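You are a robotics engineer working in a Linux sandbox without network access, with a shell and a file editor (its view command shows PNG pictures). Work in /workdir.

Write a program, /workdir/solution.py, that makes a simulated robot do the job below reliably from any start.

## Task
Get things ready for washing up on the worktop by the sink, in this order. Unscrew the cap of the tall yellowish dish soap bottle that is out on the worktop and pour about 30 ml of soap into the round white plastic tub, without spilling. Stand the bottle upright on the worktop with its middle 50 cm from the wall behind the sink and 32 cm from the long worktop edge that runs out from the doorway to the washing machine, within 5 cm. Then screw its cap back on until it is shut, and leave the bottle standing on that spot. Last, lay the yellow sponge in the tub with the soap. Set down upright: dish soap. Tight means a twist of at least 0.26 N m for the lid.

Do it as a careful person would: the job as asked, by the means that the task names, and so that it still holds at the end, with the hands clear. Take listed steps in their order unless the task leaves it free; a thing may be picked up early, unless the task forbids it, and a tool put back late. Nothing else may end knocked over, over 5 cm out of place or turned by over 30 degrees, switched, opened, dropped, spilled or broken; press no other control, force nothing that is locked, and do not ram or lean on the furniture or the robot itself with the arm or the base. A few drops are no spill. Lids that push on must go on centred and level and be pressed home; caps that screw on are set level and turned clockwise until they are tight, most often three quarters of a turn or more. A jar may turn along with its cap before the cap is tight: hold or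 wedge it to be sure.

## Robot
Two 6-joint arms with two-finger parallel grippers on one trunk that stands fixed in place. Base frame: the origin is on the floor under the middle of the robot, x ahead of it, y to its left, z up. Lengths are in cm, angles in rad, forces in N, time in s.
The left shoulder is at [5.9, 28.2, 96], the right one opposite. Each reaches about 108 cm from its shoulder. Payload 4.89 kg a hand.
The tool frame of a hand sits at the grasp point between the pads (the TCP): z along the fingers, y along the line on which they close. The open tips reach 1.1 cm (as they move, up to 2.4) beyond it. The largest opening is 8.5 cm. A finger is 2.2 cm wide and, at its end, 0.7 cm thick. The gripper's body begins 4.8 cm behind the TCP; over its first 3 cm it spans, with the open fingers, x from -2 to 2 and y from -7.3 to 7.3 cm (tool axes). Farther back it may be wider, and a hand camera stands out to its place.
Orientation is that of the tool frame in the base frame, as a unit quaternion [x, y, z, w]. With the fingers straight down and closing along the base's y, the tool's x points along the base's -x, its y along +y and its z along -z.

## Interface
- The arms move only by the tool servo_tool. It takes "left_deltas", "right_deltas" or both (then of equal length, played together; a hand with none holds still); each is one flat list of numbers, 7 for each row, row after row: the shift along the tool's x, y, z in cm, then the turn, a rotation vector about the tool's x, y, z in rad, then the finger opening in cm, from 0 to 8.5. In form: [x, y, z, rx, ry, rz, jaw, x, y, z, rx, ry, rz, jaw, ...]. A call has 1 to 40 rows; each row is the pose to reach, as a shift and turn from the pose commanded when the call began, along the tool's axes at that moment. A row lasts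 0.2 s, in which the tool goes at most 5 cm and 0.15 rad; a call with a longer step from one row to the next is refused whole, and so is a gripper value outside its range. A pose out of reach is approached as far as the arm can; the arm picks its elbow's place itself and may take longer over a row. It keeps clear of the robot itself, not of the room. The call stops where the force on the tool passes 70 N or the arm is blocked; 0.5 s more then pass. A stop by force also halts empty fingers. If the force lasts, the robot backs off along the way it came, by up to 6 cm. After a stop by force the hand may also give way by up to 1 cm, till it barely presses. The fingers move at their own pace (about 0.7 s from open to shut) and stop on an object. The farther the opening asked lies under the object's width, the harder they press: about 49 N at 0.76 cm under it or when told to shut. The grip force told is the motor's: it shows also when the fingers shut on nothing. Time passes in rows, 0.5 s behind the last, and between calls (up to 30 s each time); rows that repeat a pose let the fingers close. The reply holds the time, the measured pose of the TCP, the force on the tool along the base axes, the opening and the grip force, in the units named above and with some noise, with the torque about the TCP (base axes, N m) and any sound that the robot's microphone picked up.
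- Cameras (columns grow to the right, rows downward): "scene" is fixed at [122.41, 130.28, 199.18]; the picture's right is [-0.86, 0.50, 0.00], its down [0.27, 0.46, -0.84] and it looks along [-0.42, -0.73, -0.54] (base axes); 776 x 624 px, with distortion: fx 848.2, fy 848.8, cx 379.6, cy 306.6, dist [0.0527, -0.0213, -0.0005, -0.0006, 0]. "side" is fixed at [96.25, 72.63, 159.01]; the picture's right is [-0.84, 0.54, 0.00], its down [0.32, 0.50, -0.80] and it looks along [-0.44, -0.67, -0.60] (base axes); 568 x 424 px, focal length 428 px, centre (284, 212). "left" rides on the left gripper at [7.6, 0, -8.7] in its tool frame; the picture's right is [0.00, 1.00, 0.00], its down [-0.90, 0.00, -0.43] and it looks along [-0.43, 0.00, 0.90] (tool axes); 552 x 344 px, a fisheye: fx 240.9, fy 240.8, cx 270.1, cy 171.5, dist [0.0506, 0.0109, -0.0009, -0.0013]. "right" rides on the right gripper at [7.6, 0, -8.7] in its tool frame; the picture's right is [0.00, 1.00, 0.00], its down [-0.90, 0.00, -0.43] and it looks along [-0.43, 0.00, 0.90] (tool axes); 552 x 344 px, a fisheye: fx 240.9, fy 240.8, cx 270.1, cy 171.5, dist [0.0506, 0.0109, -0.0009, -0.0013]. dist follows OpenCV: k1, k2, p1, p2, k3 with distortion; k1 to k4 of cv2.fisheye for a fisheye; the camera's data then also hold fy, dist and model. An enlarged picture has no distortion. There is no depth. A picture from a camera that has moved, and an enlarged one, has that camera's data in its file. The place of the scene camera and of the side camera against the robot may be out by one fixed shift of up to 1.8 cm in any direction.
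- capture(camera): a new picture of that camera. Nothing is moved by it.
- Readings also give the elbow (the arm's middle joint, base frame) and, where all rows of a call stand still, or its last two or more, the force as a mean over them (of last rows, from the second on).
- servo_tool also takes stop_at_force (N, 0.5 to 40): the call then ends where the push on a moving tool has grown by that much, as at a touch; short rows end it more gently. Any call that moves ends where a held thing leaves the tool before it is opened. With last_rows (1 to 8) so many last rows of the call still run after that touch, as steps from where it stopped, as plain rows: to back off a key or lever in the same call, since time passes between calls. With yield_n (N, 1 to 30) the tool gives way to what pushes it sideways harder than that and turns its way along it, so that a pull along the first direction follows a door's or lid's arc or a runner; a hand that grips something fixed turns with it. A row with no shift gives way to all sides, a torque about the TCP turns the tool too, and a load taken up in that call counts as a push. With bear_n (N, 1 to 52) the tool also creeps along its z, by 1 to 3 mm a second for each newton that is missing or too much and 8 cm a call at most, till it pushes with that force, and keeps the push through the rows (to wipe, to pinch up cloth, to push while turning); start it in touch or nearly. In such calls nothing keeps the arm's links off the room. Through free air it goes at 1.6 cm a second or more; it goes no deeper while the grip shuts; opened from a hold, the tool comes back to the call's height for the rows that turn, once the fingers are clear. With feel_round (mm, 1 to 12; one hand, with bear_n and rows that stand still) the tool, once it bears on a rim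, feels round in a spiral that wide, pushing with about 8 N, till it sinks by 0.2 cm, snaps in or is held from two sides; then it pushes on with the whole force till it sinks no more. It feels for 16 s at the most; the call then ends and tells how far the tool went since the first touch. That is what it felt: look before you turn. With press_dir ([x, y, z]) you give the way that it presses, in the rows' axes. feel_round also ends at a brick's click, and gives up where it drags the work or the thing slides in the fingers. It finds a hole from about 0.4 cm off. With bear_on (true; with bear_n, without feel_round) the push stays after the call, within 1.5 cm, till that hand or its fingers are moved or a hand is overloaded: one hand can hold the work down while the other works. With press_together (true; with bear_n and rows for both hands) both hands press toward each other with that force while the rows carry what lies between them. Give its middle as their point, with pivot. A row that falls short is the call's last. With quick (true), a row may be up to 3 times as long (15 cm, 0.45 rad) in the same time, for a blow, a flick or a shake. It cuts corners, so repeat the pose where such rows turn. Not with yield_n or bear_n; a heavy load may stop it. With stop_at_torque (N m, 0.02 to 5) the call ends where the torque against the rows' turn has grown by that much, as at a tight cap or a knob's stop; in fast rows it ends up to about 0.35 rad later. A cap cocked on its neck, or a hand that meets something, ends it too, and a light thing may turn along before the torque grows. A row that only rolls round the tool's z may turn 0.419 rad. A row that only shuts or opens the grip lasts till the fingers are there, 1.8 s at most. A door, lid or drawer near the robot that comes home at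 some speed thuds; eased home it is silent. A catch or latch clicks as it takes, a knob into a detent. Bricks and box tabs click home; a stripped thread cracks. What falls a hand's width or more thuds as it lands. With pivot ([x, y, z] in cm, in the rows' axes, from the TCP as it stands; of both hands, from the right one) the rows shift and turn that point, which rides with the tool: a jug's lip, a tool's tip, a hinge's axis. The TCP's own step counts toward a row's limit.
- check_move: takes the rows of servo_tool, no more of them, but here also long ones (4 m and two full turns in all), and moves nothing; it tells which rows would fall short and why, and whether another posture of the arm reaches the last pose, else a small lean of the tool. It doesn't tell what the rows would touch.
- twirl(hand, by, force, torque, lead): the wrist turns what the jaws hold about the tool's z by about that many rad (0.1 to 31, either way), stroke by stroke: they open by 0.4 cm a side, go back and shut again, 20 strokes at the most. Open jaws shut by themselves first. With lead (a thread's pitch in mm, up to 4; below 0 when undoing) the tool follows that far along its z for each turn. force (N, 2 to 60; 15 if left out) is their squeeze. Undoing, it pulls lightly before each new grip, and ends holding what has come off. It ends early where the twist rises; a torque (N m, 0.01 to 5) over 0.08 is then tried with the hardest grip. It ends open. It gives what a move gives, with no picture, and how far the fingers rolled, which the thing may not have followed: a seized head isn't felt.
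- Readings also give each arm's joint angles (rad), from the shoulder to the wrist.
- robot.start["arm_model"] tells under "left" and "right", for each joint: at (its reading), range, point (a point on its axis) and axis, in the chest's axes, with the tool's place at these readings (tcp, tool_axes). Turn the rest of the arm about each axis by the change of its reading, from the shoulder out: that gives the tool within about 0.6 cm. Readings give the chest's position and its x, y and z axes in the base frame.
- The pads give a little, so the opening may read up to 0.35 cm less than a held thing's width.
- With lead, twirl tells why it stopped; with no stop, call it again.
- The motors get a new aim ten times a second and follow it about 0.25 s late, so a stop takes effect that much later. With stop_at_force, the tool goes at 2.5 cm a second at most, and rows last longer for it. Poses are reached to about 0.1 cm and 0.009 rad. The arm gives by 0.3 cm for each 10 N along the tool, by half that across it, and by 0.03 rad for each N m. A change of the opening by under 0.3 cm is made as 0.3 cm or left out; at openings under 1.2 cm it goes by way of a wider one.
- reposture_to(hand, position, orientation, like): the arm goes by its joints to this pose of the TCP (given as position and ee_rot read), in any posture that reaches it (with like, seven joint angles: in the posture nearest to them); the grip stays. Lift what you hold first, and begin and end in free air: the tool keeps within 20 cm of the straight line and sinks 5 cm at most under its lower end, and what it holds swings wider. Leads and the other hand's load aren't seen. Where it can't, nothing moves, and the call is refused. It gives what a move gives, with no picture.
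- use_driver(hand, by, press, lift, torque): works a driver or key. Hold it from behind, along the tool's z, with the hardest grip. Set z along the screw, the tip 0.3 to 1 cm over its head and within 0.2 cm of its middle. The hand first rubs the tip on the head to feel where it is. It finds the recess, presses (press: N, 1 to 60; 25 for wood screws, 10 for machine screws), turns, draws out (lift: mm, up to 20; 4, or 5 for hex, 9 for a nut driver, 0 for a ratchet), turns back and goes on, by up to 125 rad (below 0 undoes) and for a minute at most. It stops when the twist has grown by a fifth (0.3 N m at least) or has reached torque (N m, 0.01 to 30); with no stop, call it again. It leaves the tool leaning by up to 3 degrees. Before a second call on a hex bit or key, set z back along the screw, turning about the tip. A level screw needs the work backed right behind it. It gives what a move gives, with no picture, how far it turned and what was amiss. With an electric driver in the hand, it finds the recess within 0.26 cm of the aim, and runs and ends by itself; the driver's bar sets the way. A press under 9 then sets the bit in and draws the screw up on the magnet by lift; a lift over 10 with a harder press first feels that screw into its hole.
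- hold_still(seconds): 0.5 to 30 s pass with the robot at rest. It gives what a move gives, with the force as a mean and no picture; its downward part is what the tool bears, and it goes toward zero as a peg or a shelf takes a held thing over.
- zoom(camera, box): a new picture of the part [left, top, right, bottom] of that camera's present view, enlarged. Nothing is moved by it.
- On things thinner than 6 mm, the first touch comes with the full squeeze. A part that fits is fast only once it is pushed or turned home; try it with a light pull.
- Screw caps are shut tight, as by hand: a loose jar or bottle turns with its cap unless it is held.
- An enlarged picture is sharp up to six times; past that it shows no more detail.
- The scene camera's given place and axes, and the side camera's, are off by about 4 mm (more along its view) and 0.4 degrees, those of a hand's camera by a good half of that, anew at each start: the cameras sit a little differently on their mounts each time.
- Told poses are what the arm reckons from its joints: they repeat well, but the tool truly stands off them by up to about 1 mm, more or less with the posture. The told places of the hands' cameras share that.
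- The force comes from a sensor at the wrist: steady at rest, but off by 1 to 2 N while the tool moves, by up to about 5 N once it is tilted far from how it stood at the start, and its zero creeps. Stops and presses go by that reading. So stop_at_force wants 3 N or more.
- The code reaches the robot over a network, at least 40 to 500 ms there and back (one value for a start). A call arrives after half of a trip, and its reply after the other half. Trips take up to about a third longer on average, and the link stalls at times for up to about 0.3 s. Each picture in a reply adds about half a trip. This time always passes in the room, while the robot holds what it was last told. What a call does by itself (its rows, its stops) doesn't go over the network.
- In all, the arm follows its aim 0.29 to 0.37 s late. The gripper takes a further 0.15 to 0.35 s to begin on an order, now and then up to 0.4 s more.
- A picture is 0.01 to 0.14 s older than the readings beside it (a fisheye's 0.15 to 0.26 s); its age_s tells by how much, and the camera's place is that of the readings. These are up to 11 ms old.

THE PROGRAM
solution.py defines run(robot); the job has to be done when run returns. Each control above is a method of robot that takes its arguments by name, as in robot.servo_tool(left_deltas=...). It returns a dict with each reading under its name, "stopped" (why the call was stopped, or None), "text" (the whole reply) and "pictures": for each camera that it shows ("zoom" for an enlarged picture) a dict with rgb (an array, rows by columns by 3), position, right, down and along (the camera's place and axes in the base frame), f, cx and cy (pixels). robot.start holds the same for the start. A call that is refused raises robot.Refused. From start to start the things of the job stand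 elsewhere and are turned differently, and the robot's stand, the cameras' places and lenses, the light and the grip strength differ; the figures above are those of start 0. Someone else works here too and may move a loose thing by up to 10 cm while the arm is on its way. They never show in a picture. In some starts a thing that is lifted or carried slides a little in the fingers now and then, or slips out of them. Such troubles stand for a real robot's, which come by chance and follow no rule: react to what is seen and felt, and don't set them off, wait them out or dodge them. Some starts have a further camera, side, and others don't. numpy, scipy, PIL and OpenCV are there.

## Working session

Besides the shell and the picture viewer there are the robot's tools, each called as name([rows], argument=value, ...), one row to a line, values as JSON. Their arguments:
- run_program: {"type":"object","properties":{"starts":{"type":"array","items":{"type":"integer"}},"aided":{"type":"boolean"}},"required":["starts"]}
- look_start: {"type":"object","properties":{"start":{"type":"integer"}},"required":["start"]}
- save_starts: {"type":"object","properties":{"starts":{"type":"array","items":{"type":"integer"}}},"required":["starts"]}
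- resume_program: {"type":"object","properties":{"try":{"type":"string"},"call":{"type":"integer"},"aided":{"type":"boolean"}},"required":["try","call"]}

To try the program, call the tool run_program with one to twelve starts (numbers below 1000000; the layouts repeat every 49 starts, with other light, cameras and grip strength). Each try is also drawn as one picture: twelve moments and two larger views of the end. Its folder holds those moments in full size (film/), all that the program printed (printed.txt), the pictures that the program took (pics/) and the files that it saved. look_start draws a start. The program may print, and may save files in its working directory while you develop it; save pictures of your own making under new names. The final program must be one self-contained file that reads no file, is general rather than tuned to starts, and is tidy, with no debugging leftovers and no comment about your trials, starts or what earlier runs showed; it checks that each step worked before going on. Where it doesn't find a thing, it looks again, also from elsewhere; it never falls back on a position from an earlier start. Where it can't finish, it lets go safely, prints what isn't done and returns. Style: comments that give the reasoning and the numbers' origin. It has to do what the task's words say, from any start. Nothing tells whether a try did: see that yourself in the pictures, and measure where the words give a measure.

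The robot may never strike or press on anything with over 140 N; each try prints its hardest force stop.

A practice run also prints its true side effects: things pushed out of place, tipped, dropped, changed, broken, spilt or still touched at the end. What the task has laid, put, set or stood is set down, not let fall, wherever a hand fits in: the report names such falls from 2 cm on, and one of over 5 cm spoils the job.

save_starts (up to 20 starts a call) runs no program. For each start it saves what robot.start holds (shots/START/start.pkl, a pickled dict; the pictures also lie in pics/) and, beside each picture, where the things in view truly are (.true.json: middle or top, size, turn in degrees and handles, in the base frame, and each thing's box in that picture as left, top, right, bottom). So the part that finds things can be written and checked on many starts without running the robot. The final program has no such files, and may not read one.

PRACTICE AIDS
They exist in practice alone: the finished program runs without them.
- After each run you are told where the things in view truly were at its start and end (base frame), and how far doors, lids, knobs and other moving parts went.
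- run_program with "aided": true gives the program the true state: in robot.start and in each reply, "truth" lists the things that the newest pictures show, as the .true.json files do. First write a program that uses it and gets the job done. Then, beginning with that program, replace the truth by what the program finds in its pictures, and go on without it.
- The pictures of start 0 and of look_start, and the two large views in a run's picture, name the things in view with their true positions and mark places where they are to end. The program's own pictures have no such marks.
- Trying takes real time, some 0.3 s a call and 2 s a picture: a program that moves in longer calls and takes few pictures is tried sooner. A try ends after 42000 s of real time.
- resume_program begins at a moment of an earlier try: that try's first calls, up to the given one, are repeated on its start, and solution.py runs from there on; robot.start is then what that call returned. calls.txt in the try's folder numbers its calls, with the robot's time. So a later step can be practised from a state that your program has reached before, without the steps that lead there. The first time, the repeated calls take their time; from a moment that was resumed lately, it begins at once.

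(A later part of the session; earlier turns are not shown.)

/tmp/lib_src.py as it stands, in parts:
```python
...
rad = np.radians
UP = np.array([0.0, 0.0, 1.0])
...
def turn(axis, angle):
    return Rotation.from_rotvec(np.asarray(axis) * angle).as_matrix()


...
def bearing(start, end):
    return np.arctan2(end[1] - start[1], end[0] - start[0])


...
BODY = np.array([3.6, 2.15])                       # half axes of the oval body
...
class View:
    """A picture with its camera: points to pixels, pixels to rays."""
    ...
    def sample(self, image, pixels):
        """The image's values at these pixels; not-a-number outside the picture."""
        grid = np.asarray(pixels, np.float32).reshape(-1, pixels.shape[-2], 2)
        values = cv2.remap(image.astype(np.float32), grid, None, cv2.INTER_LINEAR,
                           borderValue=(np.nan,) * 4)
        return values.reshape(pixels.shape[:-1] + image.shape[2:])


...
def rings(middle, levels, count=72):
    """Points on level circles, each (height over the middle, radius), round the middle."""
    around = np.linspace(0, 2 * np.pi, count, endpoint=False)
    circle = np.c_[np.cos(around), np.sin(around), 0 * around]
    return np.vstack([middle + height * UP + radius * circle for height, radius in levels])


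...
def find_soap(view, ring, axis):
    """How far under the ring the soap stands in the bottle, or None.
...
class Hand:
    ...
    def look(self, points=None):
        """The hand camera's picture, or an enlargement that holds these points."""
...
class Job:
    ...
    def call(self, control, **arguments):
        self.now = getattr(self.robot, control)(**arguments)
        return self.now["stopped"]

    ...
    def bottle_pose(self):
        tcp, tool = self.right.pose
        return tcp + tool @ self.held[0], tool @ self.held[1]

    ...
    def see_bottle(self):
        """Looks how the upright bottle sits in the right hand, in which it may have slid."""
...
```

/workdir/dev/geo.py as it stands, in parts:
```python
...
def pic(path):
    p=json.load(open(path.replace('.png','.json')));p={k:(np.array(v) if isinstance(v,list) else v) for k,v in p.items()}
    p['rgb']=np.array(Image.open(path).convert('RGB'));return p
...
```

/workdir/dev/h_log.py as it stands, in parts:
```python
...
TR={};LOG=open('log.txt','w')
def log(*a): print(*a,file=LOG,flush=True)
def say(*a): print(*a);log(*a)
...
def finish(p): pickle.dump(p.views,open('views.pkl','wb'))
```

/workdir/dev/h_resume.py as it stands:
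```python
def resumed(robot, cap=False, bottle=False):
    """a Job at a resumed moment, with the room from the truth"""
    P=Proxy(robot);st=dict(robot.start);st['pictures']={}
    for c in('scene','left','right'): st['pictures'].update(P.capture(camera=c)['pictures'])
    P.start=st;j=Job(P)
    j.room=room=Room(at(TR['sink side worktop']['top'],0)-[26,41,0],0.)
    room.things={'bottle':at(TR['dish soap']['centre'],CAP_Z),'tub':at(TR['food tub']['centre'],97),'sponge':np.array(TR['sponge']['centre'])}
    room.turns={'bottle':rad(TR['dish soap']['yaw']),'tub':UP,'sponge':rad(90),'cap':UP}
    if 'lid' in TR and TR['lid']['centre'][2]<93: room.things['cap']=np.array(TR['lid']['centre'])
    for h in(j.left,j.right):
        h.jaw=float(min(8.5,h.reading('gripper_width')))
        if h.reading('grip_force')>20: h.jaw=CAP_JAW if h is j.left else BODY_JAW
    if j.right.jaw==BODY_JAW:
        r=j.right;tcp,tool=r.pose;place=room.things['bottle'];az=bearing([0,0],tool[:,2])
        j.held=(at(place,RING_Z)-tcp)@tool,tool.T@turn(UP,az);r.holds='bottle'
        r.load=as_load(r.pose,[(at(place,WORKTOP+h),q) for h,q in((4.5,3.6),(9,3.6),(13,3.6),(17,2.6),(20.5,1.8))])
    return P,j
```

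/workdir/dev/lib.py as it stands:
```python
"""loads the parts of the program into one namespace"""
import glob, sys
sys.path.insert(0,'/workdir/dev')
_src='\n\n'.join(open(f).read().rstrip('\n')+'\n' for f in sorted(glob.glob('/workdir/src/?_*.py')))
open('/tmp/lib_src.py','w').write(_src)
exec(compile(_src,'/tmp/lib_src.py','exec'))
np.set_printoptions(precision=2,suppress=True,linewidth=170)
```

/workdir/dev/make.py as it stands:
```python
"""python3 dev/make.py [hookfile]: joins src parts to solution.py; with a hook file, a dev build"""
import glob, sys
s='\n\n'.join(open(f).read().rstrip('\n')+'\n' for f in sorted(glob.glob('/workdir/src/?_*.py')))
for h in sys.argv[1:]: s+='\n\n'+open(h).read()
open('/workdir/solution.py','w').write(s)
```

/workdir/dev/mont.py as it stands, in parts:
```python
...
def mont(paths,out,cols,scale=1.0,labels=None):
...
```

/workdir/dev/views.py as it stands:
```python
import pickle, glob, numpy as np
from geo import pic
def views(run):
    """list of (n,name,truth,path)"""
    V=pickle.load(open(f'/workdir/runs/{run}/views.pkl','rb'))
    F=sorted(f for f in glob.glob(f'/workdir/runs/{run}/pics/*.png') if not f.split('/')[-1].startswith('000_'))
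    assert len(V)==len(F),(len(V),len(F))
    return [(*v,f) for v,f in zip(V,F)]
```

View /tmp/m.png

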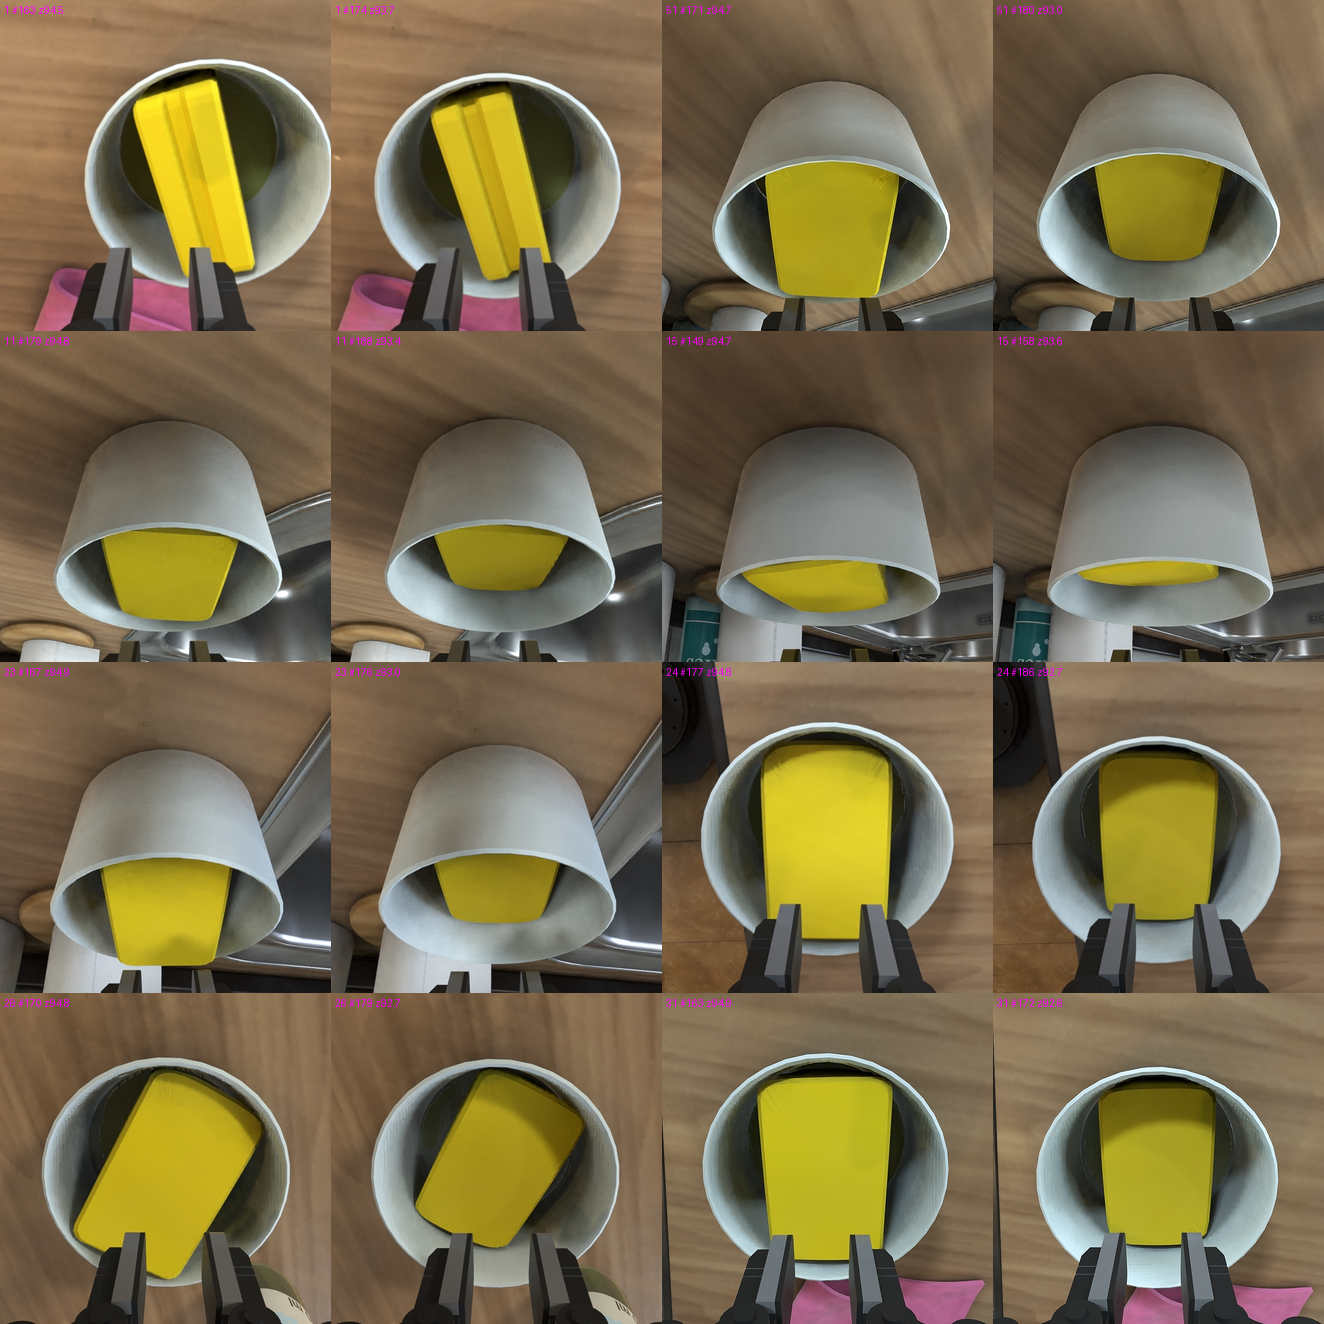

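```bash
cd /workdir && cat > /tmp/v.py <<'E'
import sys; sys.path.insert(0,'/workdir/dev')
from views import views; from mont import mont
V=views('019_start26')
Z=[v for v in V if v[0] in (135,136,137,142,143,162,163)]
mont([v[3] for v in Z],'/tmp/m.png',4,0.6,[f"#{v[0]}" for v in Z])
E
python3 /tmp/v.py; grep -n "NOT FOUND\|!!\|None$" runs/019_*/log.txt | grep -v "s [a-z_]* -> None\|~" | cut -c1-150; grep "#13[5-9] note\|#14[0-4] note" runs/019_start26/log.txt
```

```text
runs/019_start1/log.txt:286:   #178 note bottle NOT FOUND
runs/019_start11/log.txt:6:   #6 note bottle NOT FOUND
runs/019_start11/log.txt:12:   #10 note bottle NOT FOUND
runs/019_start11/log.txt:245:   #153 note tub NOT FOUND
runs/019_start11/log.txt:255:   #159 note tub NOT FOUND
runs/019_start11/log.txt:304:   #192 note bottle NOT FOUND
runs/019_start11/log.txt:305:   #192 note tub NOT FOUND
runs/019_start15/log.txt:258:   #162 note bottle NOT FOUND
runs/019_start24/log.txt:6:   #6 note bottle NOT FOUND
runs/019_start24/log.txt:12:   #10 note bottle NOT FOUND
runs/019_start24/log.txt:303:   #190 note bottle NOT FOUND
runs/019_start26/log.txt:218:   #135 note tub NOT FOUND
runs/019_start26/log.txt:220:   #137 note tub NOT FOUND
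runs/019_start26/log.txt:228:   #142 note tub NOT FOUND
runs/019_start26/log.txt:230:   #144 note tub NOT FOUND
runs/019_start26/log.txt:238:   #149 note tub NOT FOUND
runs/019_start26/log.txt:239:   #150 note tub NOT FOUND
runs/019_start26/log.txt:247:   #155 note tub NOT FOUND
runs/019_start26/log.txt:249:   #157 note tub NOT FOUND
runs/019_start31/log.txt:281:   #176 note bottle NOT FOUND
   #135 note tub NOT FOUND
   #136 note tub err [0.   0.45 3.5 ] [71.6   5.55 97.  ] [0. 0. 1.]
   #137 note tub NOT FOUND
   #139 note tub err [-0.3   0.15  3.5 ] [71.3   5.25 97.  ] [0. 0. 1.]
   #140 note tub err [-0.1   0.35  3.5 ] [71.5   5.45 97.  ] [0. 0. 1.]
   #142 note tub NOT FOUND
   #143 note tub err [0.1  0.25 3.5 ] [71.7   5.35 97.  ] [0. 0. 1.]
   #144 note tub NOT FOUND
```

View /tmp/m.png

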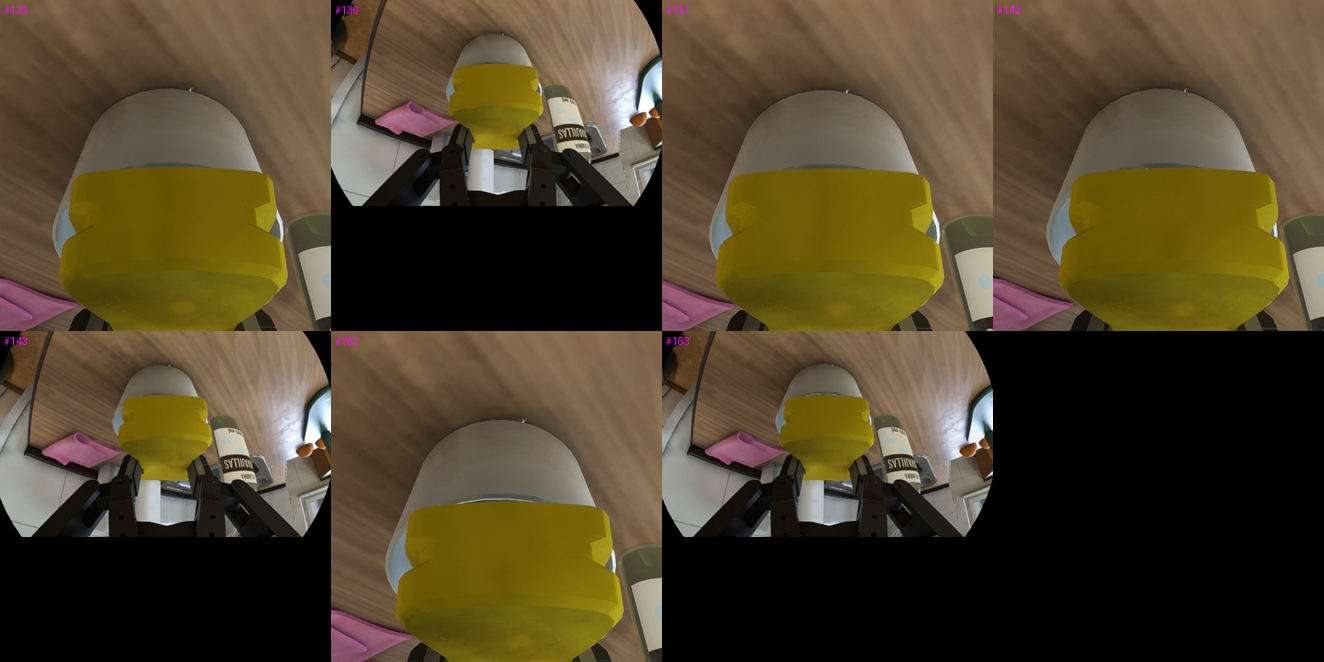

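```bash
cd /workdir && for s in 1 51 11 15 23 24 26 31; do echo "=== $s"; grep -E "find_soap|tighten ->|seat_cap ->|!!|recover|centre_cap ->|loosen ->|carry_by_cap ->|stopped.*torque|twist" runs/019_start$s/log.txt | sed 's/|l.*\["/ /' | cut -c1-150; done
```

```text
=== 1
#23 47s carry_by_cap -> None
#58 126s loosen -> None
      find_soap -> 9.879999999999928
      find_soap -> 10.819999999999908
      find_soap -> 10.959999999999905
      find_soap -> 11.439999999999895
#118 271s centre_cap -> (array([ 79.91,   4.78, 114.19]), np.float64(3.853242479550886))
#120 277s seat_cap -> [ 79.91   4.78 111.89]
   #133 327.1 |l [79.41, 5.18, 113.26] F[-1.9, -0.5, -1.4] T[-0.13, -0.32, 0.04] w3.12 g39.5 |r [79.61, 4.93, 102.32] F[-3.0, -0.2, -2.4] T[0.16, -0.4
#133 327s tighten -> True
=== 51
#23 49s carry_by_cap -> None
#58 126s loosen -> None
      find_soap -> 12.239999999999878
      find_soap -> 12.999999999999861
      find_soap -> 13.319999999999855
      find_soap -> 13.53999999999985
      find_soap -> 13.679999999999847
#126 288s centre_cap -> (array([ 84.45,   5.67, 114.39]), np.float64(3.8014947113590267))
#128 294s seat_cap -> [ 84.45   5.67 112.1 ]
   #141 343.5 |l [84.08, 5.93, 113.44] F[0.4, 1.5, 0.7] T[-0.1, 0.06, -0.09] w3.17 g45.7 |r [84.6, 5.43, 102.33] F[-1.4, -0.9, 0.9] T[-0.03, 0.08, -0.
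#141 344s tighten -> True
=== 11
#27 57s carry_by_cap -> None
#62 135s loosen -> None
      find_soap -> 12.019999999999882
      find_soap -> 12.779999999999866
      find_soap -> 13.179999999999858
      find_soap -> 13.319999999999855
      find_soap -> 13.379999999999853
#130 290s centre_cap -> (array([ 80.04,  15.28, 114.2 ]), np.float64(4.046182420808222))
#132 297s seat_cap -> [ 80.04  15.28 111.66]
   #145 345.8 |l [79.54, 15.59, 112.95] F[-0.5, -0.3, 0.2] T[-0.08, -0.05, -0.08] w3.12 g45.8 |r [79.91, 15.4, 102.3] F[-2.8, -3.5, -2.3] T[0.19, -0.3
#145 346s tighten -> True
=== 15
#44 98s loosen -> None
      find_soap -> 10.23999999999992
      find_soap -> 10.979999999999905
      find_soap -> 11.319999999999897
      find_soap -> 11.67999999999989
#104 236s centre_cap -> (array([ 75.08,  10.14, 114.49]), np.float64(4.24760400396687))
#106 242s seat_cap -> [ 75.08  10.14 111.75]
   #119 290.3 |l [74.65, 10.43, 113.05] F[0.8, -0.9, 0.2] T[-0.03, 0.0, 0.01] w3.11 g53.2 |r [74.88, 10.19, 102.2] F[-5.7, 4.1, -2.5] T[0.05, -0.43, -
#119 290s tighten -> True
=== 23
#23 52s carry_by_cap -> None
#58 131s loosen -> None
      find_soap -> 11.379999999999896
      find_soap -> 12.11999999999988
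      find_soap -> 12.499999999999872
      find_soap -> 12.839999999999865
#120 278s centre_cap -> (array([ 70.39,   0.33, 113.94]), np.float64(3.8063753094857304))
#122 284s seat_cap -> [ 70.39   0.33 111.64]
   #135 334.6 |l [70.04, 0.58, 113.0] F[-1.5, -1.2, 0.4] T[0.1, -0.11, 0.04] w3.16 g45.5 |r [69.9, -0.02, 102.32] F[3.2, -4.5, 0.1] T[0.19, 0.1, 0.88]
#135 335s tighten -> True
=== 24
#27 52s carry_by_cap -> None
#62 123s loosen -> None
      find_soap -> 10.319999999999919
      find_soap -> 11.039999999999903
      find_soap -> 11.399999999999896
      find_soap -> 11.67999999999989
#122 258s centre_cap -> (array([ 74.68,  -5.07, 114.34]), np.float64(3.797177580194827))
#126 264s centre_cap -> (array([ 74.72,  -5.07, 114.3 ]), np.float64(3.8034430324970856))
#132 273s centre_cap -> (array([ 74.71,  -5.08, 114.35]), np.float64(3.830752857135323))
#134 278s seat_cap -> [ 74.71  -5.08 112.06]
   #147 325.1 |l [74.31, -4.74, 113.34] F[-0.1, 0.9, 0.4] T[0.01, 0.02, -0.19] w3.16 g41.6 |r [74.59, -5.38, 102.36] F[1.3, 0.1, 0.1] T[0.09, -0.01, 0
#147 325s tighten -> True
=== 26
#44 94s loosen -> None
      find_soap -> 10.579999999999913
      find_soap -> 11.719999999999889
      find_soap -> 11.499999999999893
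#94 217s centre_cap -> (array([ 84.94,  10.37, 114.26]), np.float64(3.922163089972102))
#98 224s centre_cap -> (array([ 84.95,  10.33, 114.22]), np.float64(3.8908924991223017))
#100 231s seat_cap -> [ 84.95  10.33 111.86]
   #113 279.7 |l [84.68, 10.46, 113.22] F[-0.8, 0.3, 1.8] T[-0.1, -0.11, -0.28] w3.11 g49.3 |r [84.67, 9.93, 102.33] F[-0.4, 0.2, 2.4] T[-0.12, 0.15, 
#113 280s tighten -> True
=== 31
#23 46s carry_by_cap -> None
#58 119s loosen -> None
      find_soap -> 9.479999999999936
      find_soap -> 10.199999999999921
      find_soap -> 10.599999999999913
      find_soap -> 10.839999999999907
#118 255s centre_cap -> (array([ 84.6 ,  15.07, 113.84]), np.float64(3.750453806112148))
#120 260s seat_cap -> [ 84.6   15.07 111.59]
   #133 308.7 |l [84.06, 15.47, 112.93] F[0.1, -1.3, 0.5] T[0.01, -0.02, -0.04] w3.12 g46.3 |r [84.23, 15.24, 102.32] F[-2.6, 3.8, 0.4] T[-0.05, 0.05,
#133 309s tighten -> True
```

```bash
cd /workdir && cat > /tmp/v.py <<'E'
import sys; sys.path.insert(0,'/workdir/dev')
from views import views; from mont import mont
import re
L=[];lab=[]
for s in (1,51,11,15,23,24,26,31):
    run=f'019_start{s}';V=views(run);log=open(f'/workdir/runs/{run}/log.txt').read()
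    ns=[int(x) for x in re.findall(r'#(\d+) \d+s gauge',log)];ds=re.findall(r'find_soap -> ([\d.]+|None)',log)
    for k in range(4):
        if k<len(ns):
            v=[v for v in V if v[0]==ns[k]][0];L.append(v[3]);lab.append(f"{s} #{v[0]} {ds[k][:5]}")
        else: L.append(L[-1]);lab.append('-')
mont(L,'/tmp/m.png',8,0.36,lab)
E
python3 /tmp/v.py
```

```text
(no output)
```

View /tmp/m.png

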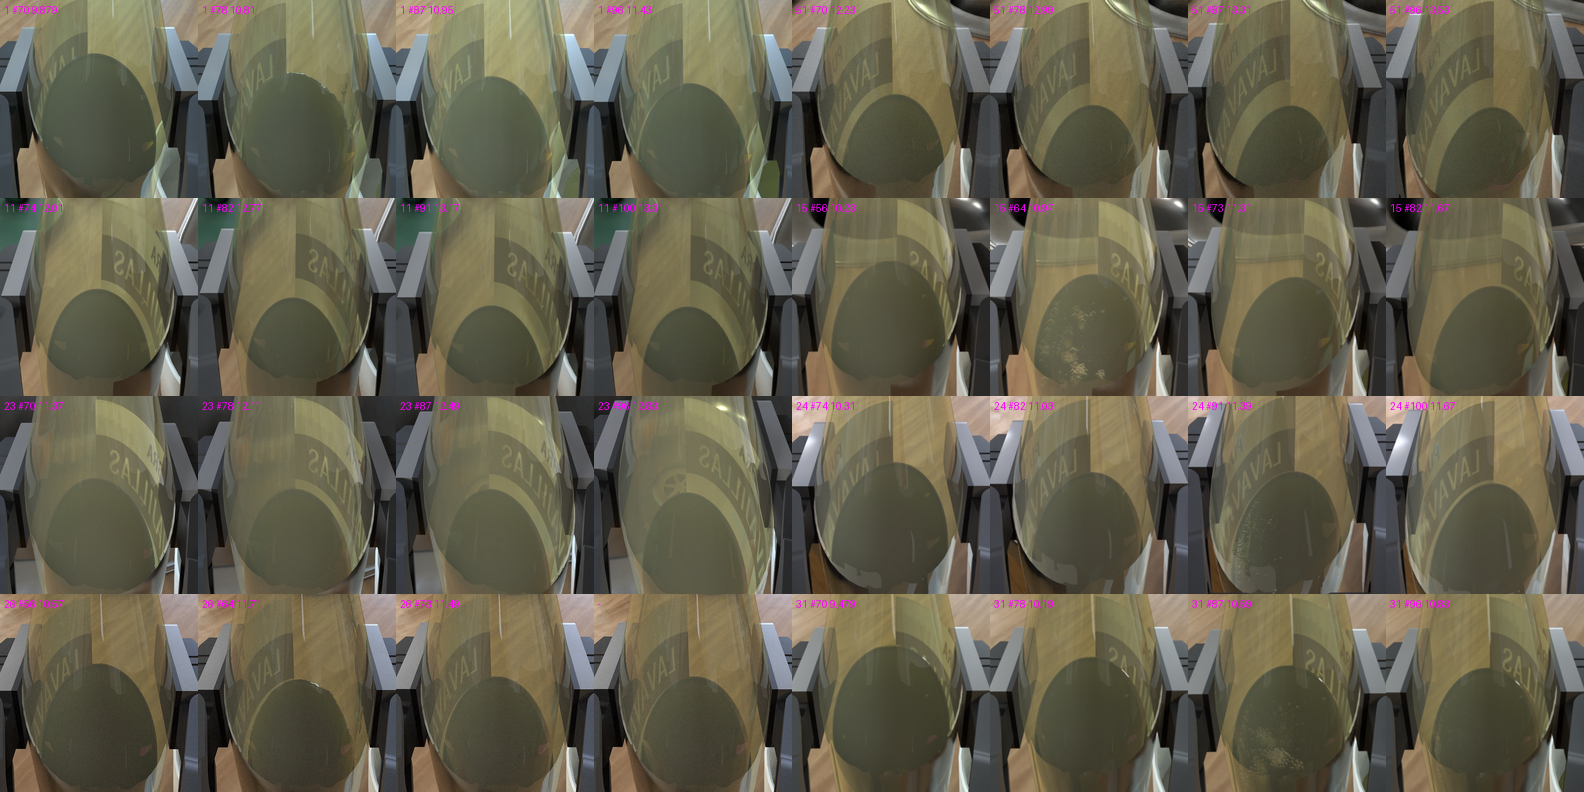

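```bash
cd /workdir; awk '/lift_bottle ->/{f=1} /pour ->/{if($0!~/plan_pour/)f=0} f' runs/019_start26/log.txt | cut -c1-130
cat > dev/x_settle.py <<'E'
def run(robot):
    P,j=resumed(robot)
    r=j.right;tcp,tool=r.pose
    b=TR['dish soap'];j.room.things.pop('bottle')
    j.held=(np.array(b['centre'])+9.2*UP-tcp)@tool,j.held[1]
    j.see_bottle()
    for k in range(14):
        ring, axes = j.bottle_pose()
        view = r.look(rings(ring + 3 * axes[:, 0], [(-8, 1.3), (-16, 1.3)]))
        say(P.n,P.t,find_soap(view, ring, axes[:, 2]))
        j.call('hold_still',seconds=0.5)
    finish(P)
E
python3 dev/make.py dev/h_log.py dev/h_resume.py dev/x_settle.py; sed -n 55,66p runs/019_start26/calls.txt | cut -c1-150
```

```text
#52 118s lift_bottle -> None
#52 118s plan_pour -> (array([71.6 ,  5.25, 97.  ]), np.float64(0.6242037395839051))
   ~dish soap now [61.2, 10.8, 109.3] -141.0 0
   #53 121.3 |r [61.25, 10.97, 110.53] F[0.2, -1.2, 0.3] T[-0.3, 0.24, 0.12] w4.25 g44.0 
   #54 123.0 |l [29.99, 38.07, 128.07] F[0.3, -0.1, -0.2] T[0.02, 0.05, -0.01] w6.52 g0.0 |r [61.26, 10.99, 110.51] F[0.1, -1.1, 0
      find_round -> [ 60.83  10.95 118.74] [ 0.7 -0.4]
#55 123s see_bottle -> None
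      find_soap -> 10.579999999999913
#56 123s gauge -> 219.00599999999818
   ~dish soap now [61.8, 10.8, 109.0] -141.0 1
   #57 127.8 |r [61.8, 11.06, 110.27] F[0.1, -1.2, 0.6] T[-0.33, 0.27, 0.13] w4.25 g44.8 
   ~dish soap now [60.9, 12.1, 105.2] -143.0 59
   #58 130.8 |r [61.62, 11.42, 105.81] F[0.4, -1.3, -0.3] T[-0.4, 0.06, 0.15] w4.25 g43.8 
   #59 note tub err [0.1  0.15 3.5 ] [71.7   5.25 97.  ] [0. 0. 1.]
   ~dish soap now [65.0, 15.0, 105.3] -143.0 59
   #60 137.1 |r [65.65, 14.27, 105.89] F[0.4, -2.1, -0.4] T[-0.37, 0.05, 0.25] w4.25 g44.4 
   ~dish soap now [61.8, 10.8, 109.0] -141.0 0
   #61 140.8 |r [61.82, 11.07, 110.26] F[0.0, -0.6, 0.5] T[-0.31, 0.25, 0.06] w4.25 g44.0 
#61 141s dip -> True
   #62 142.4 |l [29.99, 38.07, 128.07] F[0.2, -0.4, -0.1] T[0.06, 0.02, -0.01] w6.52 g0.0 |r [61.83, 11.06, 110.26] F[0.0, -0.5, 0
      find_round -> [ 61.3   11.1  118.46] [-0.  0.]
#63 142s see_bottle -> None
      find_soap -> 11.719999999999889
#64 142s gauge -> 242.60399999999768
#64 142s plan_pour -> (array([71.6 ,  5.25, 97.  ]), np.float64(0.6242037395839051))
   #65 146.2 |r [61.87, 10.94, 110.33] F[-0.1, -0.7, 0.6] T[-0.33, 0.26, 0.05] w4.25 g43.4 
   #66 147.3 |r [61.75, 11.01, 110.27] F[0.2, -1.4, 0.3] T[-0.29, 0.23, 0.14] w4.25 g44.0 
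   ~dish soap now [60.8, 12.0, 105.2] -143.0 59
   #67 150.1 |r [61.54, 11.3, 105.81] F[0.4, -1.4, 0.9] T[-0.49, 0.17, 0.17] w4.25 g43.9 
   #68 note tub err [0.2  0.15 3.5 ] [71.8   5.25 97.  ] [0. 0. 1.]
   ~dish soap now [64.9, 14.9, 105.3] -143.0 60
   #69 155.5 |r [65.58, 14.26, 105.87] F[0.3, -1.1, 0.0] T[-0.4, 0.09, 0.12] w4.25 g43.8 
   ~dish soap now [61.7, 10.8, 109.1] -141.0 0
   #70 159.1 |r [61.77, 11.02, 110.31] F[-0.4, -1.4, -0.2] T[-0.23, 0.14, 0.09] w4.25 g43.6 
#70 159s dip -> True
   #71 160.8 |l [29.99, 38.07, 128.07] F[0.0, 0.3, -0.4] T[-0.03, -0.01, -0.01] w6.52 g0.0 |r [61.78, 11.02, 110.32] F[-0.6, -1.2,
      find_round -> [ 61.26  11.01 118.51] [ 0.  -0.1]
#72 161s see_bottle -> None
      find_soap -> 11.499999999999893
#73 161s gauge -> 238.0499999999978
55 123.2 s zoom
56 126.2 s zoom
57 127.8 s servo_tool
58 130.8 s servo_tool
59 130.9 s capture
60 137.1 s servo_tool
61 140.8 s servo_tool
62 142.4 s hold_still
63 142.7 s zoom
64 143.9 s zoom
65 146.2 s servo_tool
66 147.3 s servo_tool
```

resume_program(try="019_start26", call=61, aided=true)

```text
start 26: the program ran to its end; ended at 171 s after 32 calls; force stops 0; side effects: dish soap is still touched; picture: runs/020_start26/film.png
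truly, at the start (base frame, cm): dish soap middle [58.3, 27.0, 101.0], turned -99.0 degrees; food tub middle [71.6, 5.1, 93.5], turned -2.0 degrees; sink side worktop top [79.0, 1.0, 90.0], turned 180.0 degrees; sponge middle [70.0, -28.5, 93.0]; lid middle [58.3, 27.0, 111.5], turned -99.0 degrees
truly, at the end (base frame, cm): dish soap middle [61.8, 10.8, 109.0], turned -141.0 degrees; food tub middle [71.6, 5.1, 93.5], turned -2.0 degrees; sink side worktop top [79.0, 1.0, 90.0], turned 180.0 degrees; sponge middle [70.0, -28.5, 93.0]; lid middle [70.6, 39.1, 90.8], turned 158.0 degrees; cleaning cloth middle [68.5, -26.9, 90.7], its own corners [[78.4, -15.7, 90.4], [76.1, -21.3, 90.8], [66.7, -37.4, 90.2], [76.9, -36.4, 90.3]], 60% lying open
truly, parts that move: coffee mill drawer slides from 0 (shut) to 75 (open) mm: -0 at the start, -0 to -0 on the way, -0 at the end; coffee mill crank turns from 0 (shut) to 360 (open) degrees: -0 at the start, -0 to -0 on the way, -0 at the end
5 140.8 11.719999999999889
7 146.7 11.719999999999889
9 148.6 11.719999999999889
11 150.4 11.719999999999889
13 152.3 11.719999999999889
15 154.2 11.69999999999989
17 156.0 11.719999999999889
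19 157.8 11.719999999999889
21 159.6 11.69999999999989
23 161.4 11.69999999999989
25 163.3 11.69999999999989
27 165.1 11.719999999999889
29 166.9 11.69999999999989
31 168.8 11.69999999999989
```

```bash
cd /workdir && cat > /tmp/v.py <<'E'
import sys; sys.path.insert(0,'/workdir/dev')
from views import views; from mont import mont
V=views('019_start26');W=views('020_start26');U=views('019_start1')
Z=[v for v in V if v[0] in (56,64,73)]+[W[-1]]+[v for v in U if v[0] in (70,78,87,96)]
mont([v[3] for v in Z],'/tmp/m.png',4,0.85,[f"#{v[0]}" for v in Z])
E
python3 /tmp/v.py
```

```text
(no output)
```

View /tmp/m.png

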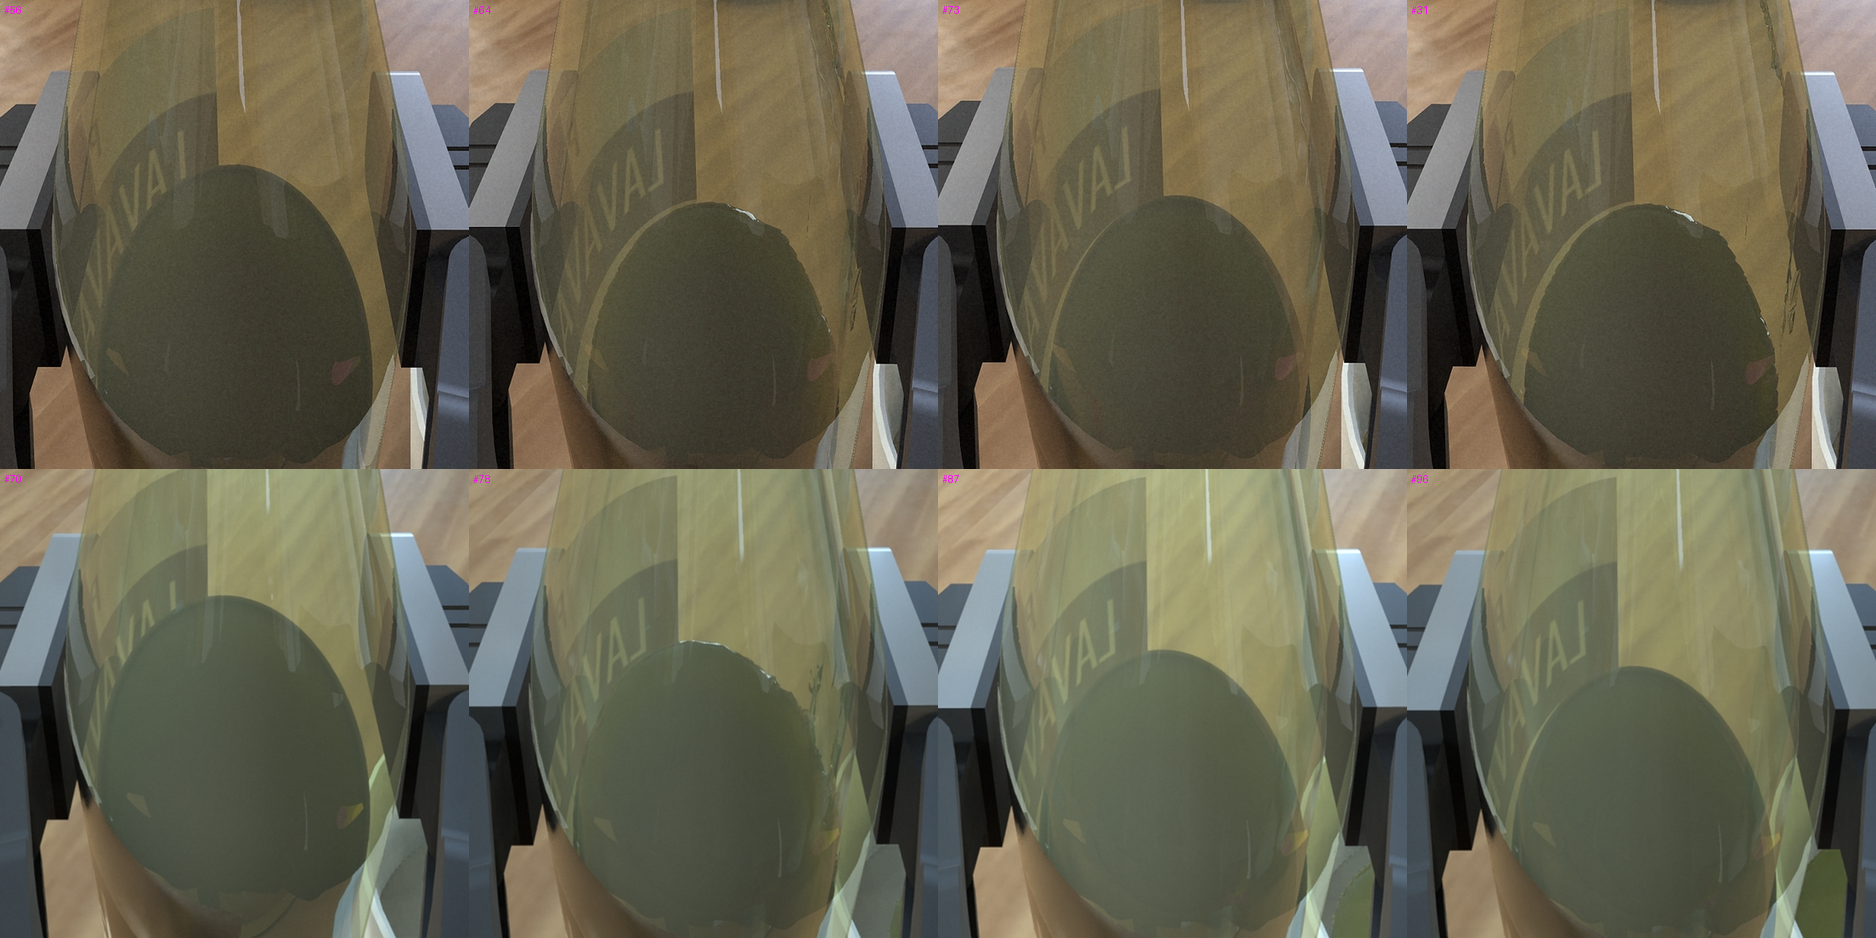

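```bash
cd /workdir && ls runs | tr '\n' ' '; cat > dev/t_soap.py <<'E'
import sys; sys.path.insert(0,'/workdir/dev')
from lib import *
from views import views; from geo import pic
import re,glob,os
def readings(run):
    V={v[0]:v for v in views(run)};ring=None;out=[]
    L=open(f'/workdir/runs/{run}/log.txt').read().split('\n');n=None
    for l in L:
        m=re.match(r'\s+find_round -> \[(.*?)\] \[(.*?)\]',l)
        if m: ring=np.array(m[1].split(),float);ax=np.r_[rad(np.array(m[2].split(),float)),1];ax/=np.linalg.norm(ax)
        m=re.match(r'#(\d+) \d+s see_bottle',l)
        if m: n=int(m[1])+1
        m=re.match(r'\s+find_soap -> (\S+)',l)
        if m and n in V: out.append((n,V[n][3],ring,ax,m[1]))
    return out
def rough(view,ring,axis):
    light = cv2.GaussianBlur(np.log(view.rgb).mean(axis=-1), (0, 0), 1.5)
    depths, around = np.arange(6.5, 17, 0.02), rad(np.linspace(-70, 70, 80))
    arc = np.c_[np.cos(around), np.sin(around), 0 * around] * [*(BODY - 0.1), 0]
    best=(-9,)
    for yaw in rad(np.arange(-20, 21)) + bearing([0, 0], view.axes[2]):
        pixels = view.pixels(ring - depths[:, None, None] * axis + arc @ turn(UP, yaw).T)
        out = np.gradient(pixels, axis=1)[..., ::-1] * [-1, 1]
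        out *= 3 / np.linalg.norm(out, axis=-1, keepdims=True)
        step = np.nan_to_num(view.sample(light, pixels + out) - view.sample(light, pixels - out))
        halves = np.tanh(step / 0.08).reshape(len(depths), 2, -1).mean(axis=2)
        sc=(halves.min(axis=1) + halves.mean(axis=1)) / 2;k=sc.argmax()
        if sc[k]>best[0]: best=(sc[k],depths[k],pixels[k],out[k]/3)
    sc,d,px,out=best
    offs=np.linspace(-6,6,49)[:,None,None]
    step=np.nan_to_num(view.sample(light,px+(offs+1.5)*out)-view.sample(light,px+(offs-1.5)*out))
    e=offs.ravel()[step.argmax(axis=0)]
    return sc,d,np.mean(np.minimum(np.abs(np.diff(e[40:])),2)),np.mean(np.minimum(np.abs(np.diff(e[:40])),2))
if __name__=='__main__':
  for d in sorted(glob.glob('/workdir/runs/*')):
    run=os.path.basename(d)
    if not any(run.startswith(a) for a in sys.argv[1:]): continue
    prev=None
    for n,f,ring,ax,old in readings(run):
        r=rough(View(pic(f)),ring,ax);print(run,n,old[:5],np.round(r,2),'' if prev is None else round((r[1]-prev)*20.7,1));prev=r[1]
E
python3 dev/t_soap.py 015 019
```

```text
003_start0 004_start0 005_start0 006_start0 007_start0 008_start0 009_start0 010_start0 011_start0 012_start0 013_start0 013_start11 013_start23 013_start24 013_start3 013_start4 014_start0 014_start1 014_start11 014_start23 014_start24 014_start6 015_start0 015_start18 015_start2 015_start26 015_start6 015_start9 016_start0 017_start18 018_start0 019_start1 019_start11 019_start15 019_start23 019_start24 019_start26 019_start31 019_start51 020_start26 015_start0 73 11.65 [ 1.   11.64  0.17  0.34] 
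015_start0 81 12.47 [ 1.   12.5   0.19  0.35] 17.8
015_start0 90 13.07 [ 0.99 13.08  0.25  0.34] 12.0
015_start18 56 9.479 [0.96 9.46 0.3  0.67] 
015_start18 64 10.29 [ 0.94 10.3   0.21  0.81] 17.4
015_start18 73 10.91 [ 0.91 10.94  0.19  0.82] 13.2
015_start2 70 10.15 [ 0.89 10.16  0.81  0.23] 
015_start2 78 10.95 [ 0.8  10.98  0.95  0.24] 17.0
015_start2 87 11.59 [ 0.99 11.62  0.22  0.17] 13.2
015_start26 56 10.55 [ 0.85 10.56  1.38  0.21] 
015_start26 64 11.39 [ 0.86 11.4   0.75  0.24] 17.4
015_start26 73 11.87 [ 1.   11.9   0.26  0.25] 10.3
015_start6 56 10.05 [ 0.89 10.04  0.99  0.21] 
015_start6 64 10.73 [ 0.81 10.72  0.85  0.17] 14.1
015_start6 73 11.63 [ 0.99 11.64  0.24  0.21] 19.0
015_start9 59 11.65 [ 1.   11.66  0.26  0.21] 
015_start9 67 12.53 [ 1.   12.52  0.16  0.18] 17.8
015_start9 76 13.31 [ 0.99 13.32  0.4   0.67] 16.6
019_start1 70 9.879 [0.9  9.88 1.06 0.22] 
019_start1 78 10.81 [ 0.57 10.82  0.79  1.03] 19.5
019_start1 87 10.95 [ 0.77 10.94  0.57  0.17] 2.5
019_start1 96 11.43 [ 0.88 11.44  0.38  0.21] 10.3
019_start11 74 12.01 [ 1.   12.02  0.22  0.17] 
019_start11 82 12.77 [ 1.   12.76  0.15  0.13] 15.3
019_start11 91 13.17 [ 1.   13.16  0.21  0.16] 8.3
019_start11 100 13.31 [ 1.   13.32  0.17  0.2 ] 3.3
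019_start11 109 13.37 [ 1.   13.36  0.22  0.18] 0.8
019_start15 56 10.23 [ 0.95 10.24  0.32  0.61] 
019_start15 64 10.97 [ 0.9  10.98  0.24  0.4 ] 15.3
019_start15 73 11.31 [ 0.94 11.34  0.16  0.4 ] 7.5
019_start15 82 11.67 [ 0.99 11.68  0.15  0.38] 7.0
019_start23 70 11.37 [ 0.81 11.36  0.54  0.49] 
019_start23 78 12.11 [ 0.83 12.12  0.72  0.17] 15.7
019_start23 87 12.49 [ 0.85 12.48  0.68  0.21] 7.5
019_start23 96 12.83 [ 0.87 12.88  0.51  0.22] 8.3
019_start24 74 10.31 [ 0.92 10.32  1.    0.17] 
019_start24 82 11.03 [ 0.86 11.04  0.63  0.21] 14.9
019_start24 91 11.39 [ 0.97 11.4   0.18  0.21] 7.5
019_start24 100 11.67 [ 1.   11.68  0.15  0.18] 5.8
019_start26 56 10.57 [ 0.87 10.6   1.13  0.26] 
019_start26 64 11.71 [ 0.92 11.72  0.4   0.62] 23.2
019_start26 73 11.49 [ 0.93 11.54  0.56  0.25] -3.7
019_start31 70 9.479 [0.96 9.46 0.31 0.9 ] 
019_start31 78 10.19 [ 0.95 10.2   0.22  0.83] 15.3
019_start31 87 10.59 [ 0.96 10.6   0.2   0.71] 8.3
019_start31 96 10.83 [ 0.91 10.86  0.17  0.76] 5.4
019_start51 70 12.23 [ 1.   12.26  0.25  0.21] 
019_start51 78 12.99 [ 0.99 13.    0.34  0.38] 15.3
019_start51 87 13.31 [ 0.98 13.32  0.23  0.54] 6.6
019_start51 96 13.53 [ 0.95 13.58  0.28  0.55] 5.4
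019_start51 105 13.67 [ 0.93 13.66  0.28  0.5 ] 1.7
```

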